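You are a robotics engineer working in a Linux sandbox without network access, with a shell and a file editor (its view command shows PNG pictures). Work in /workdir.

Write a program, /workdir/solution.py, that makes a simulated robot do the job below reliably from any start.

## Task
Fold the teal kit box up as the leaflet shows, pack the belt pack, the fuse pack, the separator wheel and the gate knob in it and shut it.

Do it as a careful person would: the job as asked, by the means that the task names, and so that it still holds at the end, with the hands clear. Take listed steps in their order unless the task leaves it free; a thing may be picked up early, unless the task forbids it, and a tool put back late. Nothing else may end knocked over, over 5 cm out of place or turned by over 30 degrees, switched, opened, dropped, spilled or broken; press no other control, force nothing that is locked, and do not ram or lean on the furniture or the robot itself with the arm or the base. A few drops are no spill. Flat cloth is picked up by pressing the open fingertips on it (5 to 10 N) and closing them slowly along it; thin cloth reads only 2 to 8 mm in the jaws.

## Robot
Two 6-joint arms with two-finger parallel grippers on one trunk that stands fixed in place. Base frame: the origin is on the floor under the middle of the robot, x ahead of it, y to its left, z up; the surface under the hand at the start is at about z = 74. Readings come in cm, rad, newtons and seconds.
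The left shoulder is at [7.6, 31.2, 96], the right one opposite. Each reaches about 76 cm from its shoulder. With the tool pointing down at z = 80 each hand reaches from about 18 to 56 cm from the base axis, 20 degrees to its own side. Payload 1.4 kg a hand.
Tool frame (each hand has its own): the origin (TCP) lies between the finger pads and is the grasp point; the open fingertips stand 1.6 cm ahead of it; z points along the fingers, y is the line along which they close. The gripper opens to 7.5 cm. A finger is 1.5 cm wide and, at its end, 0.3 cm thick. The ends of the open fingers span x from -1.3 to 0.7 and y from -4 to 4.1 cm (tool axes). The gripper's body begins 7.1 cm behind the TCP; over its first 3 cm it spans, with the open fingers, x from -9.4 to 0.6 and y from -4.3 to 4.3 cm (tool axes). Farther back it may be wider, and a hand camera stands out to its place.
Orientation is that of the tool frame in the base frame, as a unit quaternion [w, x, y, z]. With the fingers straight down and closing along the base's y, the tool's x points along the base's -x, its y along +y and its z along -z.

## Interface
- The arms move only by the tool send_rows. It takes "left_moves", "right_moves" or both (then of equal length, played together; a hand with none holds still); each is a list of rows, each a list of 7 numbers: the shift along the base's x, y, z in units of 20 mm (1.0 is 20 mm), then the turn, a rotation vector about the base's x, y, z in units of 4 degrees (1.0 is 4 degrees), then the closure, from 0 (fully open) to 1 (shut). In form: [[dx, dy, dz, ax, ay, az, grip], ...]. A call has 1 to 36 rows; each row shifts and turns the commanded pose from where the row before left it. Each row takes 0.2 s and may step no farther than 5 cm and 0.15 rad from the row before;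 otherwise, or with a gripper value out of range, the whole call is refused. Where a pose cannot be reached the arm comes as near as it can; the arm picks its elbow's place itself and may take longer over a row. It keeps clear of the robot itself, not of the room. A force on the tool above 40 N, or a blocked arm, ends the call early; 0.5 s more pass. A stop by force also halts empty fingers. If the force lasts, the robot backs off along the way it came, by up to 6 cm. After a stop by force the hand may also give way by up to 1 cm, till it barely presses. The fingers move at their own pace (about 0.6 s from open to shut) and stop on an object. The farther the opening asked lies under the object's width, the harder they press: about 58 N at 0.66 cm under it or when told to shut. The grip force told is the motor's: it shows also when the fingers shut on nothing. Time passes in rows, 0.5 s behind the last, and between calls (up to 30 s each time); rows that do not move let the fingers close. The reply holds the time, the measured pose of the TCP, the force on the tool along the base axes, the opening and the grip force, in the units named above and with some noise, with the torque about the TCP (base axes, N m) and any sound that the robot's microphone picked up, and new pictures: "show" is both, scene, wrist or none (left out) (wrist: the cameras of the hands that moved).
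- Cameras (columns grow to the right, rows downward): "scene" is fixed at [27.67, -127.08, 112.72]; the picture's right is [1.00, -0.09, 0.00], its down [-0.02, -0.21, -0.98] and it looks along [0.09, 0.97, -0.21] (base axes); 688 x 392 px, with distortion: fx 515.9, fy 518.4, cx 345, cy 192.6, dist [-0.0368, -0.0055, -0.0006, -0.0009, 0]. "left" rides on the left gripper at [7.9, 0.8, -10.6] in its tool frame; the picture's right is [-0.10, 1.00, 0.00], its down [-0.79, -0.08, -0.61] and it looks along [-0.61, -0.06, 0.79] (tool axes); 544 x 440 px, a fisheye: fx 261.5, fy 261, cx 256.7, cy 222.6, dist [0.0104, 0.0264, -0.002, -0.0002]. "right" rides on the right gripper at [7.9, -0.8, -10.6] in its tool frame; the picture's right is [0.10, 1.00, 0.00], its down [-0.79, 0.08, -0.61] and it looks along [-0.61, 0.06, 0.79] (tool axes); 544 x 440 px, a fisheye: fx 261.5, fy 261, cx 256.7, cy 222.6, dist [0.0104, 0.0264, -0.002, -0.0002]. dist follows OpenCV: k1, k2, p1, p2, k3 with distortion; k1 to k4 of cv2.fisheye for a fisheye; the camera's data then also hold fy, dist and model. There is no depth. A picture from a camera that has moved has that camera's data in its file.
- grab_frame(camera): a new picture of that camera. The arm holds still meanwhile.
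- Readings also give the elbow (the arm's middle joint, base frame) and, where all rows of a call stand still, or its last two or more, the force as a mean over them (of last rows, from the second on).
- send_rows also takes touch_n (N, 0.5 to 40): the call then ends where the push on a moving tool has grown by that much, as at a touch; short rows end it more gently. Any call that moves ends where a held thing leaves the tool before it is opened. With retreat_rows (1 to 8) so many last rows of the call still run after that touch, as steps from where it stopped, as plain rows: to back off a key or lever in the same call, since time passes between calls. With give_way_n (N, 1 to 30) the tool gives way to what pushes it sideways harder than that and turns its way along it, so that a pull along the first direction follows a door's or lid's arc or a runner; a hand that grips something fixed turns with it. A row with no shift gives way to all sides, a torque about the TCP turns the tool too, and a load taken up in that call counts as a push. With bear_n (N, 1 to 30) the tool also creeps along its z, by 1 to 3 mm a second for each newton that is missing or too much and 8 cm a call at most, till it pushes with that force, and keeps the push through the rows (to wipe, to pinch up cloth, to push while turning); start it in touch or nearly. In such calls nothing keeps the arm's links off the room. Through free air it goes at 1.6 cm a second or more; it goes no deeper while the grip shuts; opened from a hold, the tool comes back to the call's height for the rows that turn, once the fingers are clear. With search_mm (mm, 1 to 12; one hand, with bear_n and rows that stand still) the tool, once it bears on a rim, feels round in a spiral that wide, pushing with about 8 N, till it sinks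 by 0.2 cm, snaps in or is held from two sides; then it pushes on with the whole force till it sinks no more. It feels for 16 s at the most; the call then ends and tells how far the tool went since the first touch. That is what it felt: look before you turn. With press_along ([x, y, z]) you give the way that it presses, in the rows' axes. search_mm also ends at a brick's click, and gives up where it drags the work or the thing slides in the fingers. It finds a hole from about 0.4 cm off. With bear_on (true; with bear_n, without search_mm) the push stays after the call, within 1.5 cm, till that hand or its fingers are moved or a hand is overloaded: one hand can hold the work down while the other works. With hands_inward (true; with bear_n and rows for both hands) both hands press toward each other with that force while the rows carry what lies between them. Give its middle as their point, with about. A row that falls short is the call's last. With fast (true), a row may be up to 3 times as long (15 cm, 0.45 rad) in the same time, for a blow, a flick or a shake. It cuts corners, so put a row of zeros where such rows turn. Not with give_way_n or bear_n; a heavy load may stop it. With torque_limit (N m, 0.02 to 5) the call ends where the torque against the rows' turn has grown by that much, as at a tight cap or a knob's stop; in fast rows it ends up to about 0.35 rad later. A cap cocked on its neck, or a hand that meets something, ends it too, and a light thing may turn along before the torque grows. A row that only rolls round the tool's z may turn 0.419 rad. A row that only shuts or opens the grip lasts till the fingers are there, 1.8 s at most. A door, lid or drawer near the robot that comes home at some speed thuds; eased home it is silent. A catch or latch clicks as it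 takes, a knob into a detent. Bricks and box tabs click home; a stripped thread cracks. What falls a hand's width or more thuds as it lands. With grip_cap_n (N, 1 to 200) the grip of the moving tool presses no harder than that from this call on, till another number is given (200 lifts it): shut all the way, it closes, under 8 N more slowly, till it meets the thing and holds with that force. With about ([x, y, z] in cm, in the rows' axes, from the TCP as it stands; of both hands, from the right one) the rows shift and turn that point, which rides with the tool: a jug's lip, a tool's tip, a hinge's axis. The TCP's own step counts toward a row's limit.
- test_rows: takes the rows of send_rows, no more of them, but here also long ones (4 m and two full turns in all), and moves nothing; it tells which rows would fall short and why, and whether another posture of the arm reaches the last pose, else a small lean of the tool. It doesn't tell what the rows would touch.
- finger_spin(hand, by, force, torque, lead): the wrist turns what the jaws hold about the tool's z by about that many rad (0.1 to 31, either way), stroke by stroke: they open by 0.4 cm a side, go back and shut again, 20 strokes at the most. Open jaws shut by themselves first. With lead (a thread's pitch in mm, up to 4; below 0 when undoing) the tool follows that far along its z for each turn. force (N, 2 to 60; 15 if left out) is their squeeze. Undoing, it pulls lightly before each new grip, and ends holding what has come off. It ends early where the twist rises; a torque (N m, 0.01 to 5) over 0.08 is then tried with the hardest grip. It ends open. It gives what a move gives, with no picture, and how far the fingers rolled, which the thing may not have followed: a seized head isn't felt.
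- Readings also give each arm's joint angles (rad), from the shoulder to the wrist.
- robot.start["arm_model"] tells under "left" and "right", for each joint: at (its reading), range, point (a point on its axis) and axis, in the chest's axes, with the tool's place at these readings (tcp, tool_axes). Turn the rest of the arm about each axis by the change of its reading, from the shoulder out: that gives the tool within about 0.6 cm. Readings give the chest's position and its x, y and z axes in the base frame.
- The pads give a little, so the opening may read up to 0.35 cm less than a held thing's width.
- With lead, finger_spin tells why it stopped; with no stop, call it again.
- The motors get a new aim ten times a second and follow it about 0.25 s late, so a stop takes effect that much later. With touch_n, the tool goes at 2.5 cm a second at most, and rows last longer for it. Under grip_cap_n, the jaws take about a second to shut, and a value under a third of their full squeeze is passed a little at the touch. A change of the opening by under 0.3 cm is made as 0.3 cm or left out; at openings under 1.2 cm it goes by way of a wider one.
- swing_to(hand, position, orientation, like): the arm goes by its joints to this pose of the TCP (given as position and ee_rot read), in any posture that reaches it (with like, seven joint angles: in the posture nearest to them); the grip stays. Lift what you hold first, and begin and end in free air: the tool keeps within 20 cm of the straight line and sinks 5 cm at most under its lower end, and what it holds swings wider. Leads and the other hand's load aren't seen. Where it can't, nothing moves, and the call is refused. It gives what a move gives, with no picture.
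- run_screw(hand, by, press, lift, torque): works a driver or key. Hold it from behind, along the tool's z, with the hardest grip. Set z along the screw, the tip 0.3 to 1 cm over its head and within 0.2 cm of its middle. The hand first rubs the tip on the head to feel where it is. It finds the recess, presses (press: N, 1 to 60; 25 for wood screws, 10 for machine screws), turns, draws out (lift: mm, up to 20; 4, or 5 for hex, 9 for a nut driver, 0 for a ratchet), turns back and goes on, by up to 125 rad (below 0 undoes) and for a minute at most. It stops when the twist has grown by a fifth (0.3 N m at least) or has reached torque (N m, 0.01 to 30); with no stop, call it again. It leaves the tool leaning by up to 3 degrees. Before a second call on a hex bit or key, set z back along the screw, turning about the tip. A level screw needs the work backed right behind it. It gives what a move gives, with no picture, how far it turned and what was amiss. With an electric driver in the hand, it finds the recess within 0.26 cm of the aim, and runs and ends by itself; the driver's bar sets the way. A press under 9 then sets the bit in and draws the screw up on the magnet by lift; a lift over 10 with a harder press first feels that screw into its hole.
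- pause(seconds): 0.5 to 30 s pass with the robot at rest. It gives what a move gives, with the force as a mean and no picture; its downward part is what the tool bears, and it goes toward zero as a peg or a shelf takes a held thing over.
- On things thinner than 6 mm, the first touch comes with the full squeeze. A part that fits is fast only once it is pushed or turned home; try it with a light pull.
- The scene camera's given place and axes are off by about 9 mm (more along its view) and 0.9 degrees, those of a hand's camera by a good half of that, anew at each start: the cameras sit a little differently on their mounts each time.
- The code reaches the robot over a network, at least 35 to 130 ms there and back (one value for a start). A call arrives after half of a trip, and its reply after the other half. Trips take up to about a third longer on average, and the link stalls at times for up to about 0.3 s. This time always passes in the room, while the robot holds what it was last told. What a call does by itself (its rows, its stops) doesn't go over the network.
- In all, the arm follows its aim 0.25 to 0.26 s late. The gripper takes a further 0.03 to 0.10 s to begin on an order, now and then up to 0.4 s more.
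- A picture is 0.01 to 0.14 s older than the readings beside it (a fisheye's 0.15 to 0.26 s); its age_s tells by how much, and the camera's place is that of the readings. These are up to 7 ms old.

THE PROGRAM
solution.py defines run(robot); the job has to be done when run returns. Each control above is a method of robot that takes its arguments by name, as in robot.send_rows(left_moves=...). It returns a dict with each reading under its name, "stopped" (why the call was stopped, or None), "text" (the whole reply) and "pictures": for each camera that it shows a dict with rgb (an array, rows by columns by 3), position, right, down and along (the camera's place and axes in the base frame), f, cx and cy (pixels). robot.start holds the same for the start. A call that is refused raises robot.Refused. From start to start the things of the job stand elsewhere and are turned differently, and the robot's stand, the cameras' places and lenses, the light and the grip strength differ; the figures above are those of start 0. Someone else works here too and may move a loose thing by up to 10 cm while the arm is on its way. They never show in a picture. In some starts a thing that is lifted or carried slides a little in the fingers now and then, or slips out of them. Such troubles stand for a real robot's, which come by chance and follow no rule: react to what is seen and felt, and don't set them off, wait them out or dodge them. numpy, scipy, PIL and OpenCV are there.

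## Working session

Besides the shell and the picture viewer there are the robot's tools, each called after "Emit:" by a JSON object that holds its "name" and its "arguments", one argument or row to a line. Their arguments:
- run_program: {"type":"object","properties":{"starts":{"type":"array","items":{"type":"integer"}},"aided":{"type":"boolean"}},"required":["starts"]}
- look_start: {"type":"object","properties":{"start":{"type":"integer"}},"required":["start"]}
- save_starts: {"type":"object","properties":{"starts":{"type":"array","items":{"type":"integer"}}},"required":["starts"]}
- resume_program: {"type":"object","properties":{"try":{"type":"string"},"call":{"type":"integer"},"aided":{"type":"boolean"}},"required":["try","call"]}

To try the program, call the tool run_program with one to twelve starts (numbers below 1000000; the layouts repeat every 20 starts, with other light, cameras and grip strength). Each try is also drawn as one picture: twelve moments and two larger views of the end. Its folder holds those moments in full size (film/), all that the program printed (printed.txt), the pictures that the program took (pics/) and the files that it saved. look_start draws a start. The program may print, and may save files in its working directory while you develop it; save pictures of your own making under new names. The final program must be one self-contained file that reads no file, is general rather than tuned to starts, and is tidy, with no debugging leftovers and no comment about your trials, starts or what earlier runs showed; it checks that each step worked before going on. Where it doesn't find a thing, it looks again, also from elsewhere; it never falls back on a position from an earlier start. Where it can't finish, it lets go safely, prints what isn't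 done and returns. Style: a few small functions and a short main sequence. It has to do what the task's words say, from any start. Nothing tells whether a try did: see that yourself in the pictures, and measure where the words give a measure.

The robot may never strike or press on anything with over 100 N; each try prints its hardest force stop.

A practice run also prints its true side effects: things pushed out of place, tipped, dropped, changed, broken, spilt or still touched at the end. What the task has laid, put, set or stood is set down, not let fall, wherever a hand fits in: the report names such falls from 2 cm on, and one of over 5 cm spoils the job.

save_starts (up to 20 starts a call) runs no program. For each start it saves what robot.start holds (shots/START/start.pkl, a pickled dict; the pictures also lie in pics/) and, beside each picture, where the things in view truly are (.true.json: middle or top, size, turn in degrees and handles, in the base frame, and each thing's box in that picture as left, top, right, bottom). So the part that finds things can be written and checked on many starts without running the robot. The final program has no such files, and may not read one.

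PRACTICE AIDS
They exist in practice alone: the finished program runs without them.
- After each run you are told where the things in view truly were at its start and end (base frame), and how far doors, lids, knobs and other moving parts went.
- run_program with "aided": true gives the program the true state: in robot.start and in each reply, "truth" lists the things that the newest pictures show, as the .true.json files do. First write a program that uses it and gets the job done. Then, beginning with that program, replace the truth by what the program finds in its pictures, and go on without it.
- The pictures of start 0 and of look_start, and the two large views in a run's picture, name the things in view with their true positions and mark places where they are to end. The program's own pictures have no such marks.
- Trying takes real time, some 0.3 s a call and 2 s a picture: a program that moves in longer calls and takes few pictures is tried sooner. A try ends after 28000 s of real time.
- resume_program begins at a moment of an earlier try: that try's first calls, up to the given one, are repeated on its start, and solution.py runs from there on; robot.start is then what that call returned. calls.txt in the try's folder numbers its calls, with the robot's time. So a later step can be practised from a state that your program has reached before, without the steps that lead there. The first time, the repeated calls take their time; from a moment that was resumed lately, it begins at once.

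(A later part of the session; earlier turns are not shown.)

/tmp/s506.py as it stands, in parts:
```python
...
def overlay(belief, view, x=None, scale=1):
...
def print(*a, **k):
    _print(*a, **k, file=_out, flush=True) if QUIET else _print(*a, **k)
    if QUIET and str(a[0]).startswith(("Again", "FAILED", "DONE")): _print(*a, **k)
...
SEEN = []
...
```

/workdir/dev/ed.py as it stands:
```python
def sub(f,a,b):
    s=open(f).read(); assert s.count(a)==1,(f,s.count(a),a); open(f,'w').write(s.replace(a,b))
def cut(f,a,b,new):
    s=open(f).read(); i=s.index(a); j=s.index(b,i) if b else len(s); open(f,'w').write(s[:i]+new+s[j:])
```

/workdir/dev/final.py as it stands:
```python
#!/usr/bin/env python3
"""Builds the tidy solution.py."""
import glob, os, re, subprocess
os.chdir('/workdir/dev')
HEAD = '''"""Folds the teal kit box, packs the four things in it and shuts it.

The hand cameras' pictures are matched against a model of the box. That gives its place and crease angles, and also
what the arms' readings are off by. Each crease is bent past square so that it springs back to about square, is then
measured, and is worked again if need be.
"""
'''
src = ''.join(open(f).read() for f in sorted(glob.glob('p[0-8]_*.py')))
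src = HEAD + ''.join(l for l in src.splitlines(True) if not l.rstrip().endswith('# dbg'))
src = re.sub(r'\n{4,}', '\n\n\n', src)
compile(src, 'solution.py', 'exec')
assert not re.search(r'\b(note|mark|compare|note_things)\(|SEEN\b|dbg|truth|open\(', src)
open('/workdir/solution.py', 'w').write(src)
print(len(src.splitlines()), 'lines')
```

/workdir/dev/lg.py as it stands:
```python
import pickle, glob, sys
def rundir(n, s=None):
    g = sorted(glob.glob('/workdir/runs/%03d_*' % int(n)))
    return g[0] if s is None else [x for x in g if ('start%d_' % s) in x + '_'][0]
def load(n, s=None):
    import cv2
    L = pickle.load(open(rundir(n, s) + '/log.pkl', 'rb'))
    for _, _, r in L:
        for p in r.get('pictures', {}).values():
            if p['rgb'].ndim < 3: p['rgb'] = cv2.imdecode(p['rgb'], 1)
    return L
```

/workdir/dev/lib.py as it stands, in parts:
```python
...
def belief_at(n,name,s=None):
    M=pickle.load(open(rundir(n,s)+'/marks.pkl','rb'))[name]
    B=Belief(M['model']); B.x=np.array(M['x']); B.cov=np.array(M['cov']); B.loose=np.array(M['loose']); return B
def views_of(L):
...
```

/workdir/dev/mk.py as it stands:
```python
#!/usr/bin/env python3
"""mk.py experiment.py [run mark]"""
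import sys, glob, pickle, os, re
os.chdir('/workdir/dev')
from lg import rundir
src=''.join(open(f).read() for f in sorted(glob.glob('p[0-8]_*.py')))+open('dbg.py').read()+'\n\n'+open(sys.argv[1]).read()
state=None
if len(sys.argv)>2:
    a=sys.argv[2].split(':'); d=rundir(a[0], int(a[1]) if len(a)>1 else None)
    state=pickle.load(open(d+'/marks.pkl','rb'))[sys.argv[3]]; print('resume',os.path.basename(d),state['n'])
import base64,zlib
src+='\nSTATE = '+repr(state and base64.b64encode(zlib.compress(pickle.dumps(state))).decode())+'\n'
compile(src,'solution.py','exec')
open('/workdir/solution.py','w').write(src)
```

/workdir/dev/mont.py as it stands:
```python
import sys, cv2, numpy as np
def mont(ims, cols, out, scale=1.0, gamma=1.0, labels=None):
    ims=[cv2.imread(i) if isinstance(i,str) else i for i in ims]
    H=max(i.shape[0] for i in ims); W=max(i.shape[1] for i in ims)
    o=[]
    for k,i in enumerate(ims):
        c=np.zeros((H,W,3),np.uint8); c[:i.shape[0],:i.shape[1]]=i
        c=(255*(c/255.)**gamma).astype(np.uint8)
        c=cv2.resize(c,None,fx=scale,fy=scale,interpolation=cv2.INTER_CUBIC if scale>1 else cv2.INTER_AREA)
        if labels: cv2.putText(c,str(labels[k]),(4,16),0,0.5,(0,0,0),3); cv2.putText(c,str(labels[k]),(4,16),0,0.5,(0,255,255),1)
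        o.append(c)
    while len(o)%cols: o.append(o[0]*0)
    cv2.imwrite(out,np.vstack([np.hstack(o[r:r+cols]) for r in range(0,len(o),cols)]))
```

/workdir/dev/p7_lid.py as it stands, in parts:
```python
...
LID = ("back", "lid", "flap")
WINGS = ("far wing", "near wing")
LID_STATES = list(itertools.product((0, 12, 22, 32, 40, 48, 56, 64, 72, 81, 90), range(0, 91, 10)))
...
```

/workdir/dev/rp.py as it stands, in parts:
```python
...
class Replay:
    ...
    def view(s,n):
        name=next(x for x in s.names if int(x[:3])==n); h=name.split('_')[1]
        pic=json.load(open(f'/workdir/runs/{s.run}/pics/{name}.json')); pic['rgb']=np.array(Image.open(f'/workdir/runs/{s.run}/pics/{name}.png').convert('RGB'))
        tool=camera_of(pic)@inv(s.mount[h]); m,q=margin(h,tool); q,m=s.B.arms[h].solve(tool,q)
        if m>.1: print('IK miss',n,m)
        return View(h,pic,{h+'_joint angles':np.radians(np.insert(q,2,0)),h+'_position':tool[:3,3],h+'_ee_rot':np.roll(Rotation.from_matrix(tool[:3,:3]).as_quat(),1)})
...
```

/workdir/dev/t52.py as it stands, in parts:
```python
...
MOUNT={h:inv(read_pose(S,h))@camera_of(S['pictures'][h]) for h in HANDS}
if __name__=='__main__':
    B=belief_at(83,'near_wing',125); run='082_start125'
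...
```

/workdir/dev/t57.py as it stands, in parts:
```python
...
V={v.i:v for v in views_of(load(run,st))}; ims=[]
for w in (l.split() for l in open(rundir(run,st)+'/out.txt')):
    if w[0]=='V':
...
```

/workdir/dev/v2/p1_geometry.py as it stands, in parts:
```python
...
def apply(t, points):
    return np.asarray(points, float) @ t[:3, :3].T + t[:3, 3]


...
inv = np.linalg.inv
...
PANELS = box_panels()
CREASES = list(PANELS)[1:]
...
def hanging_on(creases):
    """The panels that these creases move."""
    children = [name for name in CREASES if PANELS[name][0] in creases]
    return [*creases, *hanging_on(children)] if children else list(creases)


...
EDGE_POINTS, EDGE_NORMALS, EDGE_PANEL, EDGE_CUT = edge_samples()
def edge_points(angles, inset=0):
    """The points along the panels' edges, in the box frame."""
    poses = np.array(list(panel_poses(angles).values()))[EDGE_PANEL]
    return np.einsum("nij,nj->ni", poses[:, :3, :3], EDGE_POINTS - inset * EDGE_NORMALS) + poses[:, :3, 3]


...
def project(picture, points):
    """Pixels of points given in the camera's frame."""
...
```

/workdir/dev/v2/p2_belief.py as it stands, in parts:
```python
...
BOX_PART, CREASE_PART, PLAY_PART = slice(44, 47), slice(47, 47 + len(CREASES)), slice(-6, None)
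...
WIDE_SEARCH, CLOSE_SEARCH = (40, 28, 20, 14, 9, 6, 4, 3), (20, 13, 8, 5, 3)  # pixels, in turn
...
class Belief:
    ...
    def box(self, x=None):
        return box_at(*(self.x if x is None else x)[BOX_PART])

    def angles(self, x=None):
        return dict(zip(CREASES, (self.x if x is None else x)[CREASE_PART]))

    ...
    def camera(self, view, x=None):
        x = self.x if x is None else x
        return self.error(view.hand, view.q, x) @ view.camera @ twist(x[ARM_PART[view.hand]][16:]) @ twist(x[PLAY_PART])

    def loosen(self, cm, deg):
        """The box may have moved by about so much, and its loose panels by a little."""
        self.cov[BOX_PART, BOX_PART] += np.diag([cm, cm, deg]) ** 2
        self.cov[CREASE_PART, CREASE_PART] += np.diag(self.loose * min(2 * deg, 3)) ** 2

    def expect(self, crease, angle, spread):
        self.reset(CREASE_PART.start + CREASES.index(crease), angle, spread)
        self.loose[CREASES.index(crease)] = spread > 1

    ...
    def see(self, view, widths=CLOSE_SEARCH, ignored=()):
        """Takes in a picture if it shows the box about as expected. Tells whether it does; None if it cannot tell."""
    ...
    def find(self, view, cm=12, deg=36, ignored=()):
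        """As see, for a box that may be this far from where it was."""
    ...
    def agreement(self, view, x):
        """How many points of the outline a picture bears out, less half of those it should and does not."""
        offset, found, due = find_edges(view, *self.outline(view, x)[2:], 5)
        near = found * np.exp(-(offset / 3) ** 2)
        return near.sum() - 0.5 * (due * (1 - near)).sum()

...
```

View /tmp/a.png

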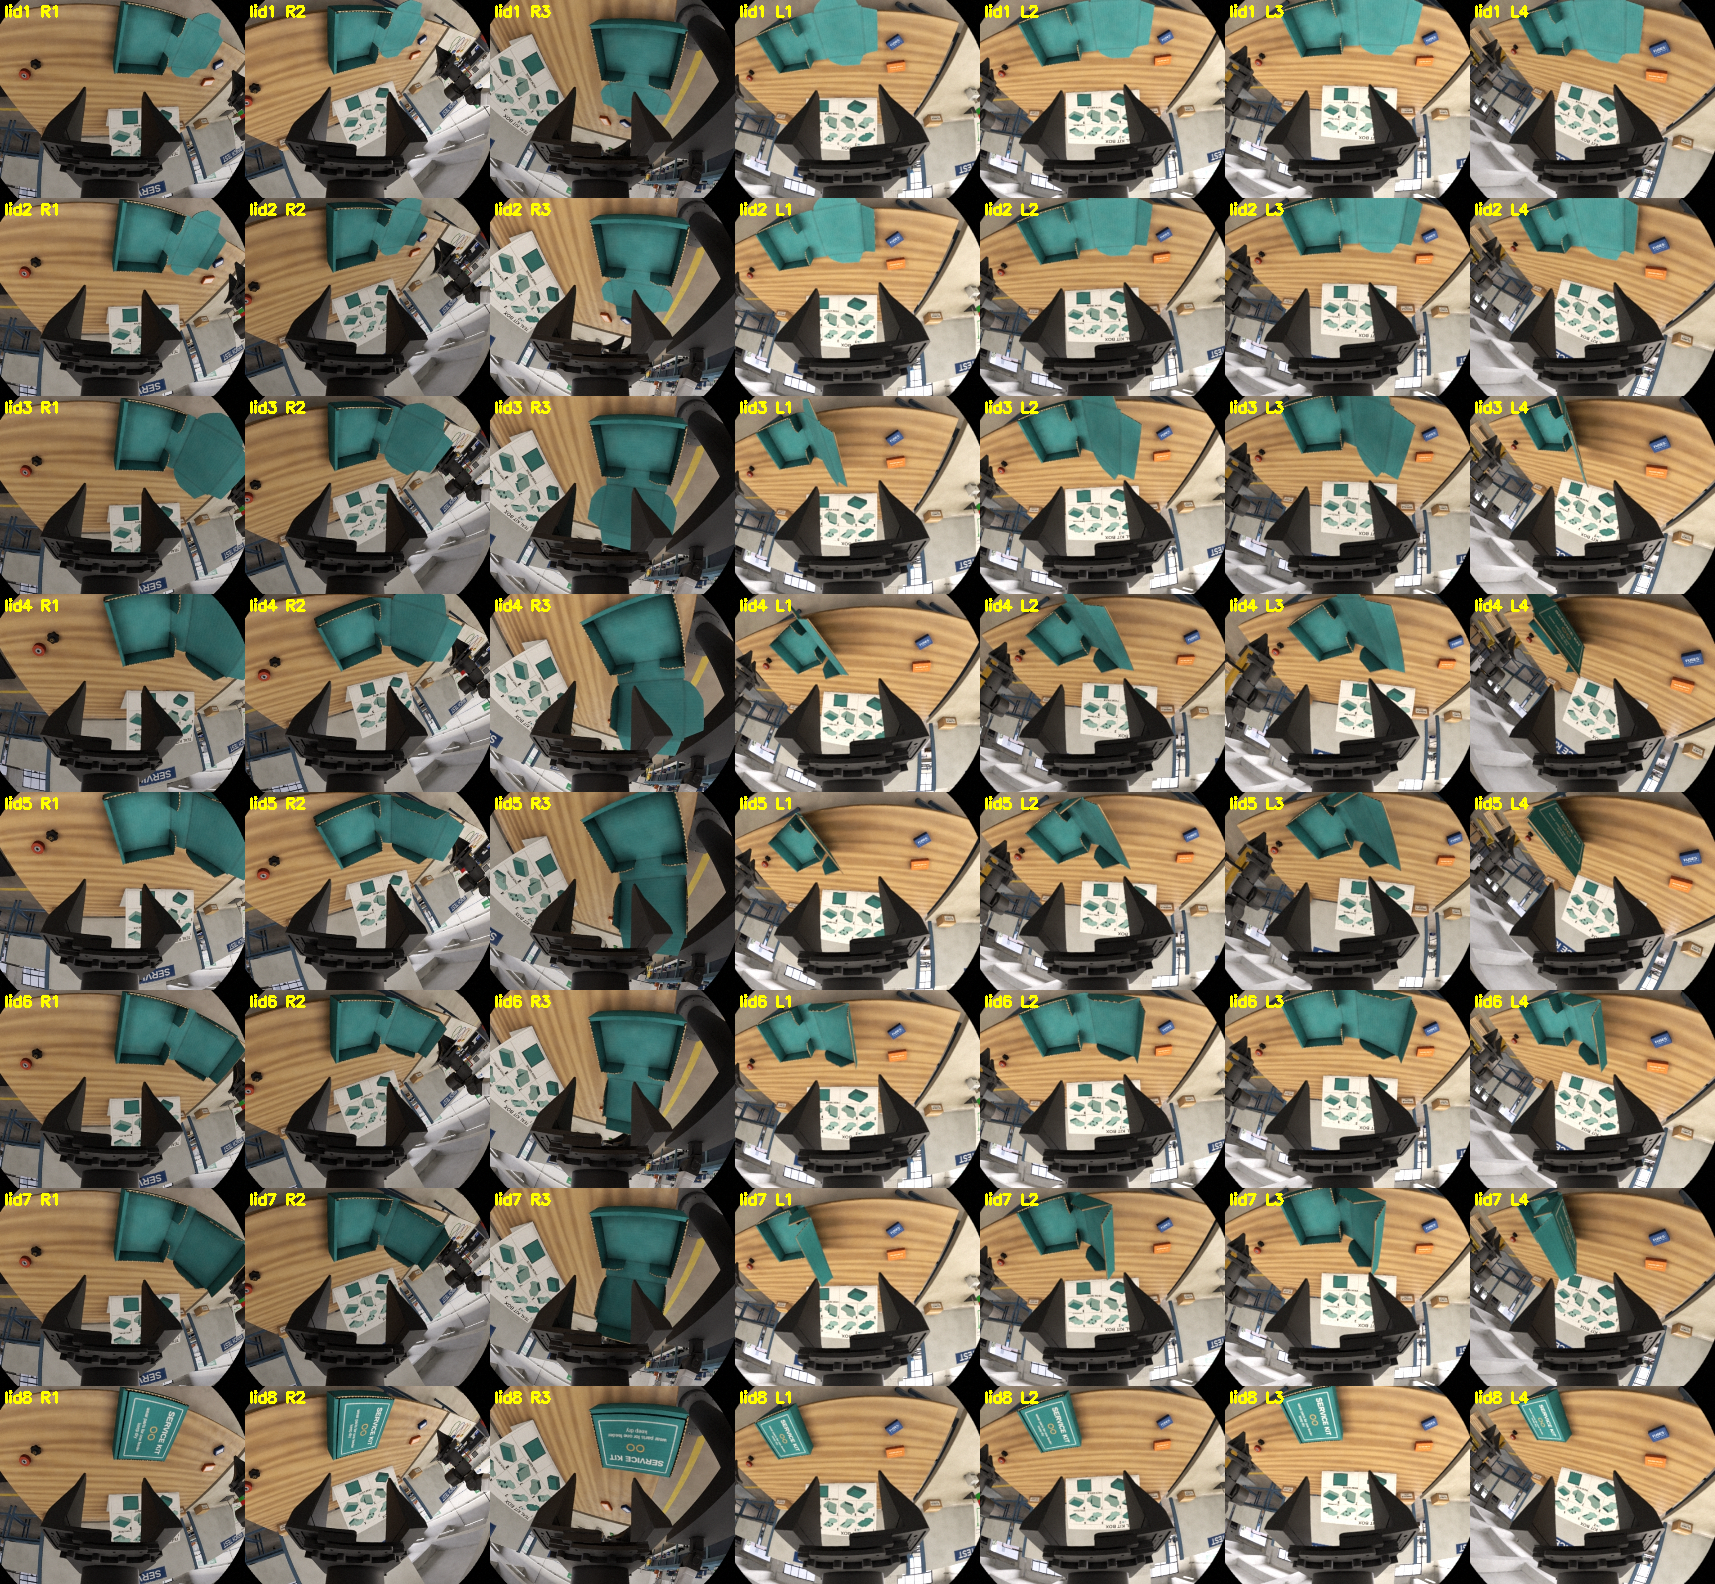

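Emit:
{"name": "resume_program", "arguments": {
  "try": "088_start136",
  "call": 362,
  "aided": true
}}

```text
start 136: the program ran to its end; ended at 1361 s after 415 calls; force stops 0; side effects: none; picture: runs/090_start136/film.png
truly, at the start (base frame, cm): teal kit box middle [41.7, -8.7, 74.1], turned -18.0 degrees; belt pack middle [38.4, 37.9, 74.9], turned 15.0 degrees; teal kit box inside top [41.8, -8.5, 74.3], turned -18.0 degrees; fuse pack middle [57.1, 29.4, 74.8], turned -69.0 degrees; separator wheel middle [40.5, -38.4, 74.9], turned -151.0 degrees; gate knob middle [58.2, -43.9, 75.0], turned 20.0 degrees; teal kit box left front ear middle [26.6, -15.1, 74.1], turned to -0.0 degrees (shut 90.0, open 0.0); teal kit box wall top middle [37.4, -22.0, 74.1], turned to -0.0 degrees (shut 90.0, open 0.0); teal kit box front wall middle [38.4, -19.1, 74.1], turned to -0.0 degrees (shut 90.0, open 0.0); teal kit box inner wall middle [36.5, -24.9, 74.1], turned to -0.0 degrees (shut 90.0, open 0.0); teal kit box left side middle [29.9, -4.8, 74.1], turned to 0.0 degrees (shut 90.0, open 0.0); teal kit box right front ear middle [50.2, -22.7, 74.1], turned to -0.0 degrees (shut 90.0, open 0.0); teal kit box left back ear middle [33.3, 5.4, 74.1], turned to 0.0 degrees (shut 90.0, open 0.0); teal kit box right side middle [53.6, -12.5, 74.1], turned to 0.0 degrees (shut 90.0, open 0.0); teal kit box back wall middle [45.1, 1.7, 74.1], turned to -0.0 degrees (shut 90.0, open 0.0); teal kit box left lid wing middle [37.6, 15.4, 74.1], turned to 0.0 degrees (shut 90.0, open 0.0)
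truly, at the end (base frame, cm): teal kit box middle [37.9, -3.6, 74.1], turned 2.0 degrees; belt pack middle [38.4, 37.9, 74.9], turned 15.0 degrees; fuse pack middle [50.8, 36.6, 74.8], turned -63.0 degrees; separator wheel middle [40.5, -38.4, 74.9], turned -151.0 degrees; gate knob middle [49.6, -44.8, 75.0], turned 16.0 degrees; teal kit box wall top middle [38.1, -11.5, 79.7], turned to 86.0 degrees (shut 90.0, open 0.0); teal kit box front wall middle [38.1, -11.8, 76.9], turned to 89.5 degrees (shut 90.0, open 0.0); teal kit box inner wall middle [38.1, -11.1, 77.0], turned to 93.2 degrees (shut 90.0, open 0.0); teal kit box lid flap middle [38.1, -10.6, 77.3], turned to 87.5 degrees (shut 90.0, open 0.0); teal kit box back wall middle [37.6, 4.7, 76.9], turned to 87.7 degrees (shut 90.0, open 0.0); teal kit box lid middle [37.8, -2.9, 79.6], turned to 92.3 degrees (shut 90.0, open 0.0); teal kit box left back ear middle [30.9, 4.0, 76.9], turned to 89.6 degrees (shut 90.0, open 0.0); teal kit box left lid wing middle [28.8, -3.5, 77.5], turned to 93.6 degrees (shut 90.0, open 0.0); teal kit box left side middle [28.2, -3.9, 76.9], turned to 89.3 degrees (shut 90.0, open 0.0); teal kit box right side middle [47.6, -3.3, 76.9], turned to 89.3 degrees (shut 90.0, open 0.0)
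truly, parts that move: teal kit box left front ear turns from 90 (shut) to 0 (open) degrees: -0 at the start, -24.1 to 172 on the way, 89.6 at the end; teal kit box wall top turns from 90 (shut) to 0 (open) degrees: -0 at the start, -0.4 to 97.1 on the way, 86 at the end; teal kit box front wall turns from 90 (shut) to 0 (open) degrees: -0 at the start, -0.2 to 90.5 on the way, 89.5 at the end; teal kit box inner wall turns from 90 (shut) to 0 (open) degrees: -0 at the start, -0 to 110.2 on the way, 93.2 at the end; teal kit box left side turns from 90 (shut) to 0 (open) degrees: 0 at the start, 0 to 145 on the way, 89.3 at the end; teal kit box right front ear turns from 90 (shut) to 0 (open) degrees: -0 at the start, -37.7 to 172 on the way, 89.9 at the end; teal kit box left back ear turns from 90 (shut) to 0 (open) degrees: 0 at the start, -24.1 to 172 on the way, 89.6 at the end; teal kit box right side turns from 90 (shut) to 0 (open) degrees: 0 at the start, 0 to 149.2 on the way, 89.3 at the end
DONE
```

```bash
cd /workdir/dev; ./mk.py e49.py 083:123 front_wall
```

```text
resume 083_start123 402
```

Emit:
{"name": "resume_program", "arguments": {
  "try": "083_start123",
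  "call": 402,
  "aided": true
}}

```text
start 123: the program ran to its end; ended at 1420 s after 425 calls; force stops 0; side effects: none; picture: runs/091_start123/film.png
truly, at the start (base frame, cm): teal kit box middle [35.6, -0.3, 74.1], turned 27.0 degrees; belt pack middle [46.9, 33.4, 74.9], turned -13.0 degrees; teal kit box inside top [35.6, -0.2, 74.3], turned 27.0 degrees; fuse pack middle [35.1, 34.2, 74.8], turned 138.0 degrees; separator wheel middle [45.6, -25.7, 74.9], turned 168.0 degrees; gate knob middle [46.0, -36.8, 75.0], turned -47.0 degrees; teal kit box left front ear middle [29.5, -15.5, 74.1], turned to -0.0 degrees (shut 90.0, open 0.0); teal kit box back wall middle [30.7, 9.4, 74.1], turned to -0.0 degrees (shut 90.0, open 0.0); teal kit box left side middle [24.6, -5.9, 74.1], turned to 0.0 degrees (shut 90.0, open 0.0); teal kit box front wall middle [40.6, -10.1, 74.1], turned to -0.0 degrees (shut 90.0, open 0.0); teal kit box wall top middle [42.0, -12.8, 74.1], turned to -0.0 degrees (shut 90.0, open 0.0); teal kit box lid middle [26.0, 18.7, 74.1], turned to -0.0 degrees (shut 90.0, open 0.0); teal kit box inner wall middle [43.4, -15.5, 74.1], turned to -0.0 degrees (shut 90.0, open 0.0); teal kit box right back ear middle [41.8, 14.9, 74.1], turned to 0.0 degrees (shut 90.0, open 0.0); teal kit box right lid wing middle [35.9, 24.1, 74.1], turned to 0.0 degrees (shut 90.0, open 0.0); teal kit box left back ear middle [19.7, 3.7, 74.1], turned to 0.0 degrees (shut 90.0, open 0.0)
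truly, at the end (base frame, cm): belt pack middle [48.4, 36.7, 74.9], turned -8.0 degrees; fuse pack middle [38.4, 42.8, 74.8], turned 153.0 degrees; separator wheel middle [40.0, -37.9, 74.9], turned 144.0 degrees; gate knob middle [46.1, -37.0, 75.0], turned -43.0 degrees; teal kit box wall top middle [39.7, -12.3, 79.7], turned to 85.6 degrees (shut 90.0, open 0.0); teal kit box front wall middle [39.8, -12.6, 76.9], turned to 89.5 degrees (shut 90.0, open 0.0); teal kit box inner wall middle [39.7, -11.9, 77.0], turned to 93.6 degrees (shut 90.0, open 0.0); teal kit box lid flap middle [39.7, -11.4, 77.3], turned to 87.5 degrees (shut 90.0, open 0.0); teal kit box back wall middle [39.6, 3.9, 76.9], turned to 87.9 degrees (shut 90.0, open 0.0); teal kit box lid middle [39.7, -3.7, 79.6], turned to 92.3 degrees (shut 90.0, open 0.0); teal kit box left back ear middle [32.8, 3.4, 76.9], turned to 89.9 degrees (shut 90.0, open 0.0); teal kit box left lid wing middle [30.6, -4.1, 77.5], turned to 93.7 degrees (shut 90.0, open 0.0); teal kit box left side middle [30.0, -4.5, 76.9], turned to 89.3 degrees (shut 90.0, open 0.0); teal kit box right side middle [49.4, -4.3, 76.9], turned to 89.3 degrees (shut 90.0, open 0.0); leaflet middle [67.8, 10.2, 87.3], turned -92.0 degrees
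truly, parts that move: teal kit box left front ear turns from 90 (shut) to 0 (open) degrees: -0 at the start, -27.9 to 172 on the way, 89.6 at the end; teal kit box back wall turns from 90 (shut) to 0 (open) degrees: -0 at the start, -0.1 to 90.5 on the way, 87.9 at the end; teal kit box left side turns from 90 (shut) to 0 (open) degrees: 0 at the start, 0 to 147 on the way, 89.3 at the end; teal kit box front wall turns from 90 (shut) to 0 (open) degrees: -0 at the start, -0.2 to 90.4 on the way, 89.5 at the end; teal kit box wall top turns from 90 (shut) to 0 (open) degrees: -0 at the start, -0.3 to 97.1 on the way, 85.6 at the end; teal kit box lid turns from 90 (shut) to 0 (open) degrees: -0 at the start, -0.2 to 92.3 on the way, 92.3 at the end; teal kit box inner wall turns from 90 (shut) to 0 (open) degrees: -0 at the start, -0 to 111 on the way, 93.6 at the end; teal kit box right back ear turns from 90 (shut) to 0 (open) degrees: 0 at the start, -31.8 to 172 on the way, 89.8 at the end
DONE
```

```bash
cd /workdir/dev; ./final.py; nproc; cat > t58.py <<'EOF'
from lib import *
import sys, time, copy
from multiprocessing import Pool
def evidence(view):
    teal, lit = view.chroma / (view.value + 15), view.value > 0.36 * view.white
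    return np.float32(teal > 0.15) - np.float32((teal < 0.05) & lit)
def overlap(B, view, x):
    pixels = np.int32(project(view.picture, apply(inv(B.camera(view, x)) @ B.box(x), edge_points(B.angles(x)))).round())
    mask = np.zeros(view.ev.shape, np.uint8)
    for i in range(len(PANELS)): cv2.fillPoly(mask, [pixels[EDGE_PANEL == i]], 1)
    return view.ev[mask > 0].sum()
def measure(B, views, questions, mode):
    unsure = hanging_on([c for cs, _ in questions for c in cs])
    ok = [bool(B.see(v, WIDE_SEARCH, unsure) or B.find(v, ignored=unsure)) for v in views]
    if not any(ok): return 'nobox'
    for creases, choices in questions:
        states = np.tile(B.x, (len(choices), 1))
        states[:, [CREASE_PART.start + CREASES.index(c) for c in creases]] = choices
        sc = [sum((B.agreement(v, x) if 'e' in mode else 0) + (overlap(B, v, x) / 30 if 'r' in mode else 0) for v in views) for x in states]
        for c, a in zip(creases, choices[np.argmax(sc)]): B.expect(c, a, 6)
    return all([B.see(v) for v in views])
CASES = []
for run, st in (89, 132), (90, 136), (91, 123):
    V = {v.i: v for v in views_of(load(run, st))}; C = {}
    for w in (l.split() for l in open(rundir(run, st) + '/out.txt')):
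        if w[0] == 'V': C.setdefault(w[1], {})[w[2]] = V[int(w[3])]; V[int(w[3])].ev = evidence(V[int(w[3])])
        if w[0] == 'T': CASES.append((run, st, w[1], C[w[1]], np.array(w[2:], float)))
def job(a):
    i, names, mode = a
    run, st, tag, C, T = CASES[i]; B = belief_at(run, tag, st); B.loosen(1, 2)
    if 'j' in mode: q = [(LID, [(90, 90, 90)] + [(*s, f) for s in LID_STATES for f in (-12, 20, 54)])]
    else: q = [(LID, [(90, 90, 90)] + [(*s, B.angles()['flap']) for s in LID_STATES])]
    if 'f' in mode: q.append((['flap'], np.c_[-24:100:6]))
    ok = measure(B, [C[n] for n in names.split('+')], q, mode)
    A = np.array([B.angles()[k] for k in LID])
    return ok, A - T[:3]
if __name__ == '__main__':
    with Pool(4) as P:
        for spec in sys.argv[1:]:
            names, mode = spec.split(':'); t = time.time()
            R = P.map(job, [(i, names, mode) for i in range(len(CASES))])
            print('%-12s' % spec, '%.0fs' % (time.time() - t))
            for k in range(0, len(R), 8): print('    ', ' | '.join('%s%3.0f %3.0f %3.0f' % (' ' if ok is True else '!', *d) for ok, d in R[k:k + 8]))
EOF
OMP_NUM_THREADS=1 OPENBLAS_NUM_THREADS=1 python3 t58.py R1:e R2:e R2:rj L2:rj R2+L2:rj R2+L3:rj R2+L1:rj
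```

```text
1624 lines
2
R1:e         26s
       -2   3  -1 |   -4   7 -12 |   -1  -1   7 |   -1   0   2 |   -5   3  -8 |   -1   1  -4 |   -5   5  -3 |    0   9   3
       -2   3  -1 |   -2   4  -7 |   -1  -0   6 |    1  -2   3 |   -0   1  -5 |   -1   0  -3 |   -3   1  -3 |   -1   6   2
       -1   2  -1 |   -1   3  -6 |   -3   3   5 |    2  -3   4 |    1  -1  -5 |    0  -0  -2 |    0  -1  -1 |   -1   5   2
R2:e         25s
       -1   1  -0 |   -0   1  -5 |   -0  -0   1 |   -1   0   2 |   -4   1  -3 |    2  -3  -2 |    2  -3   0 |    1  -2   3
       -1   1  -1 |   -1   2  -5 |    3  -4   2 |   -2   2   2 |    1  -2  -1 |    2  -3  -2 |    2  -3  -0 |   -0  -0   2
       -1   1  -0 |   -1   2  -5 |   -0   1   1 |    3  -5   2 |    0  -1  -1 |    1  -2  -2 |    2  -2   0 |   -2  13   2
R2:rj        14s
       -1   1  -1 |   -0   0   5 |   -0   0   0 |    0  -7  35 |   -2  -3   3 |    0  -0  -3 |    2  -4   0 |    1  -2   3
       -1   2  -1 |   -1   1   5 |    3  -5   5 |    0  -7  36 |    1  -2   4 |    2  -3  -2 |    2  -3  -0 |   -0  -0   2
       -1   1  -1 |   -1   1   6 |    1  -1   0 |    4 -12  35 |    1  -2  -0 |    1  -2  -2 |    2  -2   0 |   -0 -37 -109
L2:rj        17s
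       -1   1   5 |   -3   4  -7 |   -0  -0   1 |   -3   4  -2 |   -7   4  -5 |   -1  -0   1 |   -1   1  -0 |    2  -1   3
       -1   1   5 |   -2   3  -6 |   -1   0   1 |   -2   2  -2 |   -3   5  -5 |    0  -1   1 |   -0   1  -0 |    2  -2   2
       -1   1   5 |   -1   2  -5 |    0  -1   1 |   -8   9   1 |   -2   1   2 |    1  -1   0 |    0   0  -0 |   -4 -96 -108
R2+L2:rj     31s
       -1   1  -0 |   -1   1  -3 |    0  -1   1 |   -1  -5  28 |   -6   3  -3 |    1  -1   1 |    0  -0  -0 |    1  -1   3
       -1   1  -0 |   -1   2  -3 |    0  -1   1 |   -2  -5  28 |    1  -1   0 |    1  -1   0 |    0  -0  -0 |    1  -1   2
       -1   1  -0 |   -1   2  -3 |    1  -1   1 |    2 -10  30 |    1  -1   2 |    1  -1  -0 |    0  -0  -0 |   -0  13   2
R2+L3:rj     29s
       -1   1   1 |   -1   1  -4 |    0  -1   2 |   -0  -6  25 |   -5   2  -3 |    0  -1   0 |   -0   0  -0 |    1  -0   3
       -1   1   1 |   -1   1  -3 |    1  -1   1 |   -0  -6  25 |    1  -2  -0 |    1  -1  -0 |    0  -0  -0 |    1  -1   2
       -1   1   1 |   -1   2  -3 |    1  -2   2 |    3 -10  24 |    2  -3   2 |    1  -2  -0 |    0  -0  -0 |   -0  13   2
R2+L1:rj     27s
       -1   1  -0 |   -1   1  -1 |   -0  -0   0 |    1  -8  22 |   -5   2  -1 |   -1   0  -8 |   -0   0  -1 |    1  -2   3
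       -1   2  -1 |   -1   2  -2 |   -0   0  -1 |    2  -8  23 |    4  -7   4 |    0  -0   0 |    1  -1   1 |    1  -1   2
       -1   1  -0 |   -1   2  -2 |    0  -0  -0 |    6 -14  23 |   -1   0  -1 |    0  -0  -0 |   -1   1  -1 |   -1  14   2
```

```bash
cd /workdir/dev; python3 - <<'EOF'
from ed import *
sub('t58.py', "B.loosen(1, 2)\n", "B.loosen(1, 2)\n    if 'w' in mode: B.expect('flap', 55 if T[2] < 25 else -10, 8)\n")
sub('t58.py', "Pool(4)", "Pool(2)")
EOF
OMP_NUM_THREADS=1 OPENBLAS_NUM_THREADS=1 python3 t58.py R2+L2:e R2+L2:er R2+L2:erf R2+L2:erfw R2+L2:erj R2+L2:erjf R2:efw
```

```text
R2+L2:e      48s
       -1   1   0 |   -1   2  -4 |   -1   0   0 |   -1   1  -1 |   -5   2  -3 |    1  -1   1 |   -0  -0  -0 |    1  -1   3
       -1   1  -0 |   -1   2  -4 |   -0   0   0 |   -1   1  -1 |   -1   1  -2 |    1  -1   0 |    0  -0  -0 |    1  -1   2
       -1   1   0 |   -1   2  -4 |   -0  -0  -0 |   -1   1  -0 |   -1   1  -1 |    1  -1  -0 |    0  -0  -0 |   -0  13   2
R2+L2:er     50s
       -1   1   0 |   -1   2  -4 |   -0  -0   0 |   -1   1  -1 |   -5   2  -3 |    1  -1   1 |   -0  -0  -0 |    1  -1   3
       -1   1  -0 |   -1   2  -4 |    0  -1   0 |   -1   1  -1 |   -1   1  -2 |    1  -1   0 |    0  -0  -0 |    1  -1   2
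       -1   1   0 |   -1   2  -4 |    1  -1   0 |    1  -1  -0 |   -1   1  -1 |    1  -1  -0 |    0  -0  -0 |   -0  13   2
R2+L2:erf    59s
       -1   1   0 |   -1   1  -2 |   -0  -0   1 |   -1   1  -1 |   -6   3  -3 |    1  -1   1 |    0  -0  -0 |    1  -1 -15
       -1   1  -0 |   -1   1  -2 |    0  -1   1 |   -1   1  -1 |   -1   1  -2 |    1  -1   0 |    0  -0  -0 |    1  -1 -17
       -1   1   0 |   -1   1  -2 |    1  -1   1 |    1  -1   0 |   -1   1  -1 |    1  -1  -0 |    0  -0  -0 |   -0  13 -16
R2+L2:erfw   60s
       -1   1   0 |   -1   1  -2 |   -0  -0   1 |   -0  -0  -0 |   -4  -1   1 |    1  -1   1 |  -20  27 -44 |    1  -1 -15
       -1   1  -0 |   -1   1  -2 |    0  -1   1 |    0  -1  -1 |    1  -1  -0 |    1  -1   0 |  -13  18 -72 |    1  -1 -17
       -1   1   0 |   -1   1  -2 |    1  -1   1 |    1  -1   0 |    0  -1   1 |   -1   1  -1 |    0  -0  -0 |   -0  13 -16
R2+L2:erj    117s
       -1   1  -0 |   -1   1  -3 |    0  -1   1 |   -1  -5  28 |   -5   2  -2 |    1  -1   1 |    0  -0  -0 |    1  -1   3
       -1   1  -0 |   -1   2  -3 |    0  -1   1 |   -2  -4  27 |    1  -1   0 |    1  -1   0 |    0  -0  -0 |    1  -1   2
       -1   1  -0 |   -1   2  -3 |    1  -1   1 |    2 -10  30 |    1  -1   2 |    1  -1  -0 |    0  -0  -0 |   -0  13   2
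R2+L2:erjf   130s
       -1   1   0 |   -1   1  -2 |    0  -1   1 |   -0  -0  -0 |   -6   3  -3 |    1  -1   1 |    0  -0  -0 |    1  -1 -15
       -1   1  -0 |   -1   1  -2 |    0  -1   1 |   -0  -0  -1 |    1  -1  -0 |    1  -1   0 |    0  -0  -0 |    1  -1 -17
       -1   1   0 |   -1   1  -2 |    1  -1   1 |    1  -1   0 |    0  -1   2 |    1  -1  -0 |    0  -0  -0 |   -0  13 -16
R2:efw       27s
       -1   1  -0 |   -1   1   1 |    4  -6   6 |   -1   1   1 |   -2  -3   4 |   -3   6 -47 |    2  -4   0 |    1  -2 -16
       -1   1  -1 |   -1   1   2 |    3  -5   3 |   -1   1   1 |    1  -2   3 |   -3   7 -50 |    2  -3  -0 |   -0  -0 -18
       -1   1  -0 |   -1   1   2 |    1  -1  -1 |    3  -5   4 |    2  -4   5 |   -3   6 -49 |    2  -2   0 |   -0 -43 -91
```

```bash
cd /workdir/dev; python3 - <<'EOF'
from ed import *
sub('t58.py', "    ok = measure(", """    if 'W' in mode:
        w = WINGS[i % 8 != 3]
        B.expect(w, 100 if 'x' not in mode or T[3 + WINGS.index(w)] < 50 else 0, 8); q.append(([w], np.c_[-24:130:6]))
    ok = measure(""")
sub('t58.py', "    return ok, A - T[:3]", "    if 'W' in mode: return ok, np.array([A[0] + A[1] - T[0] - T[1], *(B.angles()[k] - t for k, t in zip(WINGS, T[3:]))])\n    return ok, A - T[:3]")
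EOF
OMP_NUM_THREADS=1 OPENBLAS_NUM_THREADS=1 python3 t58.py R2+L2:ejf R2+L2:eW R2+L2:eWx R2+L3:eW
```

```text
R2+L2:ejf    115s
       -1   1   0 |   -1   1  -2 |   -0  -0   1 |   -1   1  -1 |   -6   3  -3 |    1  -1   1 |    0  -0  -0 |    1  -1 -15
       -1   1  -0 |   -1   1  -2 |    0  -0   0 |   -1   1  -1 |    1  -1  -0 |    1  -1   0 |    0  -0  -0 |    1  -1 -17
       -1   1   0 |   -1   1  -2 |    0  -1   0 |   -0  -0  -0 |   -1   1  -1 |    1  -1  -0 |    0  -0  -0 |   -0  13 -16
R2+L2:eW     57s
        0  -0   0 |    1  -1  -2 |   -0   0  -0 |   -0  -0  -1 |   -3   1   1 |   -1   0   0 |   -0   0   1 |    1   1 -10
        0  -0   1 |    1  -1  -2 |   -0   1   2 |   -0  -0  -1 |    0   1   1 |   -1   0   1 |   -0  -0   1 |   -0   0 -10
        0  -0   0 |    1  -1  -3 |   -0  -0   0 |   -0   1  -1 |   -0   2   1 |   -0   1   1 |    0   1   1 |   13   1  -2
R2+L2:eWx    55s
        0  -0   0 |    1  -1  -2 |   -0   0  -0 |   -0  -0  -1 |   -3   1   1 |   -1   0   0 |   -0   0   1 |    1   1 -10
        0  -0   1 |    1  -1  -2 |   -0   1   2 |   -0  -0  -1 |    0   1   1 |   -1   0   1 |   -0  -0   1 |   -0   0 -10
        0  -0   0 |    1  -1  -3 |   -0  -0   0 |   -0   1  -2 |   -0   2   1 |   -0   1   1 |    0   1   1 | !-98   1 -88
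R2+L3:eW     54s
       -0  -0   1 |    1  -1  -1 |   -0   0  -4 |   -0  -0  -0 |   -3   1   1 |   -1   0   0 |   -0   0   1 |    1   1 -11
        0  -0   3 |    1  -1  -1 |   -0   0  -9 |   -0  -1   1 |   -0   1   1 |   -1   0   1 |   -0  -0   1 |   -0   0 -10
        0  -0   1 |    1  -1  -2 |   -0  -0  -6 |   -1   1   0 |   -0   2   1 |   -1   1   1 |   -0   1   1 |   14   1  -2
```

```bash
cd /workdir/dev; cat > t59.py <<'EOF'
from t58 import *
ims=[]
for i in 23,15:
    run, st, tag, C, T = CASES[i]; B = belief_at(run, tag, st); B.loosen(1, 2)
    print({k:round(B.angles()[k]) for k in LID+WINGS}, B.place)
    views=[C['R2'],C['L2']]
    for v in views: print(B.see(v, WIDE_SEARCH, hanging_on(LID)), SEEN[-1], B.place)
    ch=[(90, 90, 90)] + [(*s, B.angles()['flap']) for s in LID_STATES]
    states = np.tile(B.x, (len(ch), 1)); states[:, [CREASE_PART.start + CREASES.index(c) for c in LID]] = ch
    sc=np.array([[B.agreement(v,x) for v in views] for x in states])
    for j in np.argsort(-sc.sum(1))[:4]: print(np.round(ch[j]), sc[j])
    for c,a in zip(LID,ch[sc.sum(1).argmax()]): B.expect(c,a,6)
    for v in views:
        print(B.see(v), SEEN[-1], {k:round(B.angles()[k]) for k in CREASES}, B.place)
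        ims.append(overlay(B,v,scale=2)[:400,250:850] if v.hand=='right' else overlay(B,v,scale=2)[:400,50:650])
cv2.imwrite('/tmp/a.png',np.vstack([np.hstack(ims[:2]),np.hstack(ims[2:])]))
EOF
python3 t59.py
```

```text
{'back': 44, 'lid': 18, 'flap': 54, 'far wing': 96, 'near wing': 84} [38.27 -4.06  0.69]
True 213/275 [40.4  -4.01  0.65]
True 189/310 [40.25 -4.16  0.49]
[90 90 90] [159.05 170.11]
[90. 90. 53.] [ 80.16 170.11]
[81. 90. 53.] [154.9   85.56]
[72. 10. 53.] [ 88.2 150.5]
True 290/403 {'front': 93, 'rim': 53, 'inner': 110, 'back': 87, 'lid': 104, 'flap': 90, 'near side': 88, 'near wing': 90, 'near front ear': 85, 'near back ear': 97, 'far side': 107, 'far wing': 96, 'far front ear': 90, 'far back ear': 89} [40.33 -4.12  0.53]
True 256/397 {'front': 91, 'rim': 55, 'inner': 113, 'back': 87, 'lid': 105, 'flap': 90, 'near side': 88, 'near wing': 91, 'near front ear': 84, 'near back ear': 100, 'far side': 107, 'far wing': 96, 'far front ear': 90, 'far back ear': 89} [40.29 -4.06  0.46]
{'back': 44, 'lid': 17, 'flap': 54, 'far wing': 95, 'near wing': 84} [38.23 -4.15  0.78]
True 215/185 [38.47 -3.88  0.58]
True 216/235 [38.4  -3.86  0.65]
[90 90 90] [290.12 304.6 ]
[90. 90. 54.] [229.63 304.6 ]
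[81. 90. 54.] [160.4  211.84]
[90. 80. 54.] [194.97 159.48]
True 316/236 {'front': 89, 'rim': 60, 'inner': 70, 'back': 88, 'lid': 92, 'flap': 90, 'near side': 90, 'near wing': 83, 'near front ear': 86, 'near back ear': 93, 'far side': 91, 'far wing': 95, 'far front ear': 85, 'far back ear': 89} [38.41 -3.9   0.63]
True 314/277 {'front': 90, 'rim': 62, 'inner': 70, 'back': 89, 'lid': 92, 'flap': 90, 'near side': 90, 'near wing': 83, 'near front ear': 86, 'near back ear': 93, 'far side': 91, 'far wing': 95, 'far front ear': 86, 'far back ear': 89} [38.42 -3.96  0.63]
```

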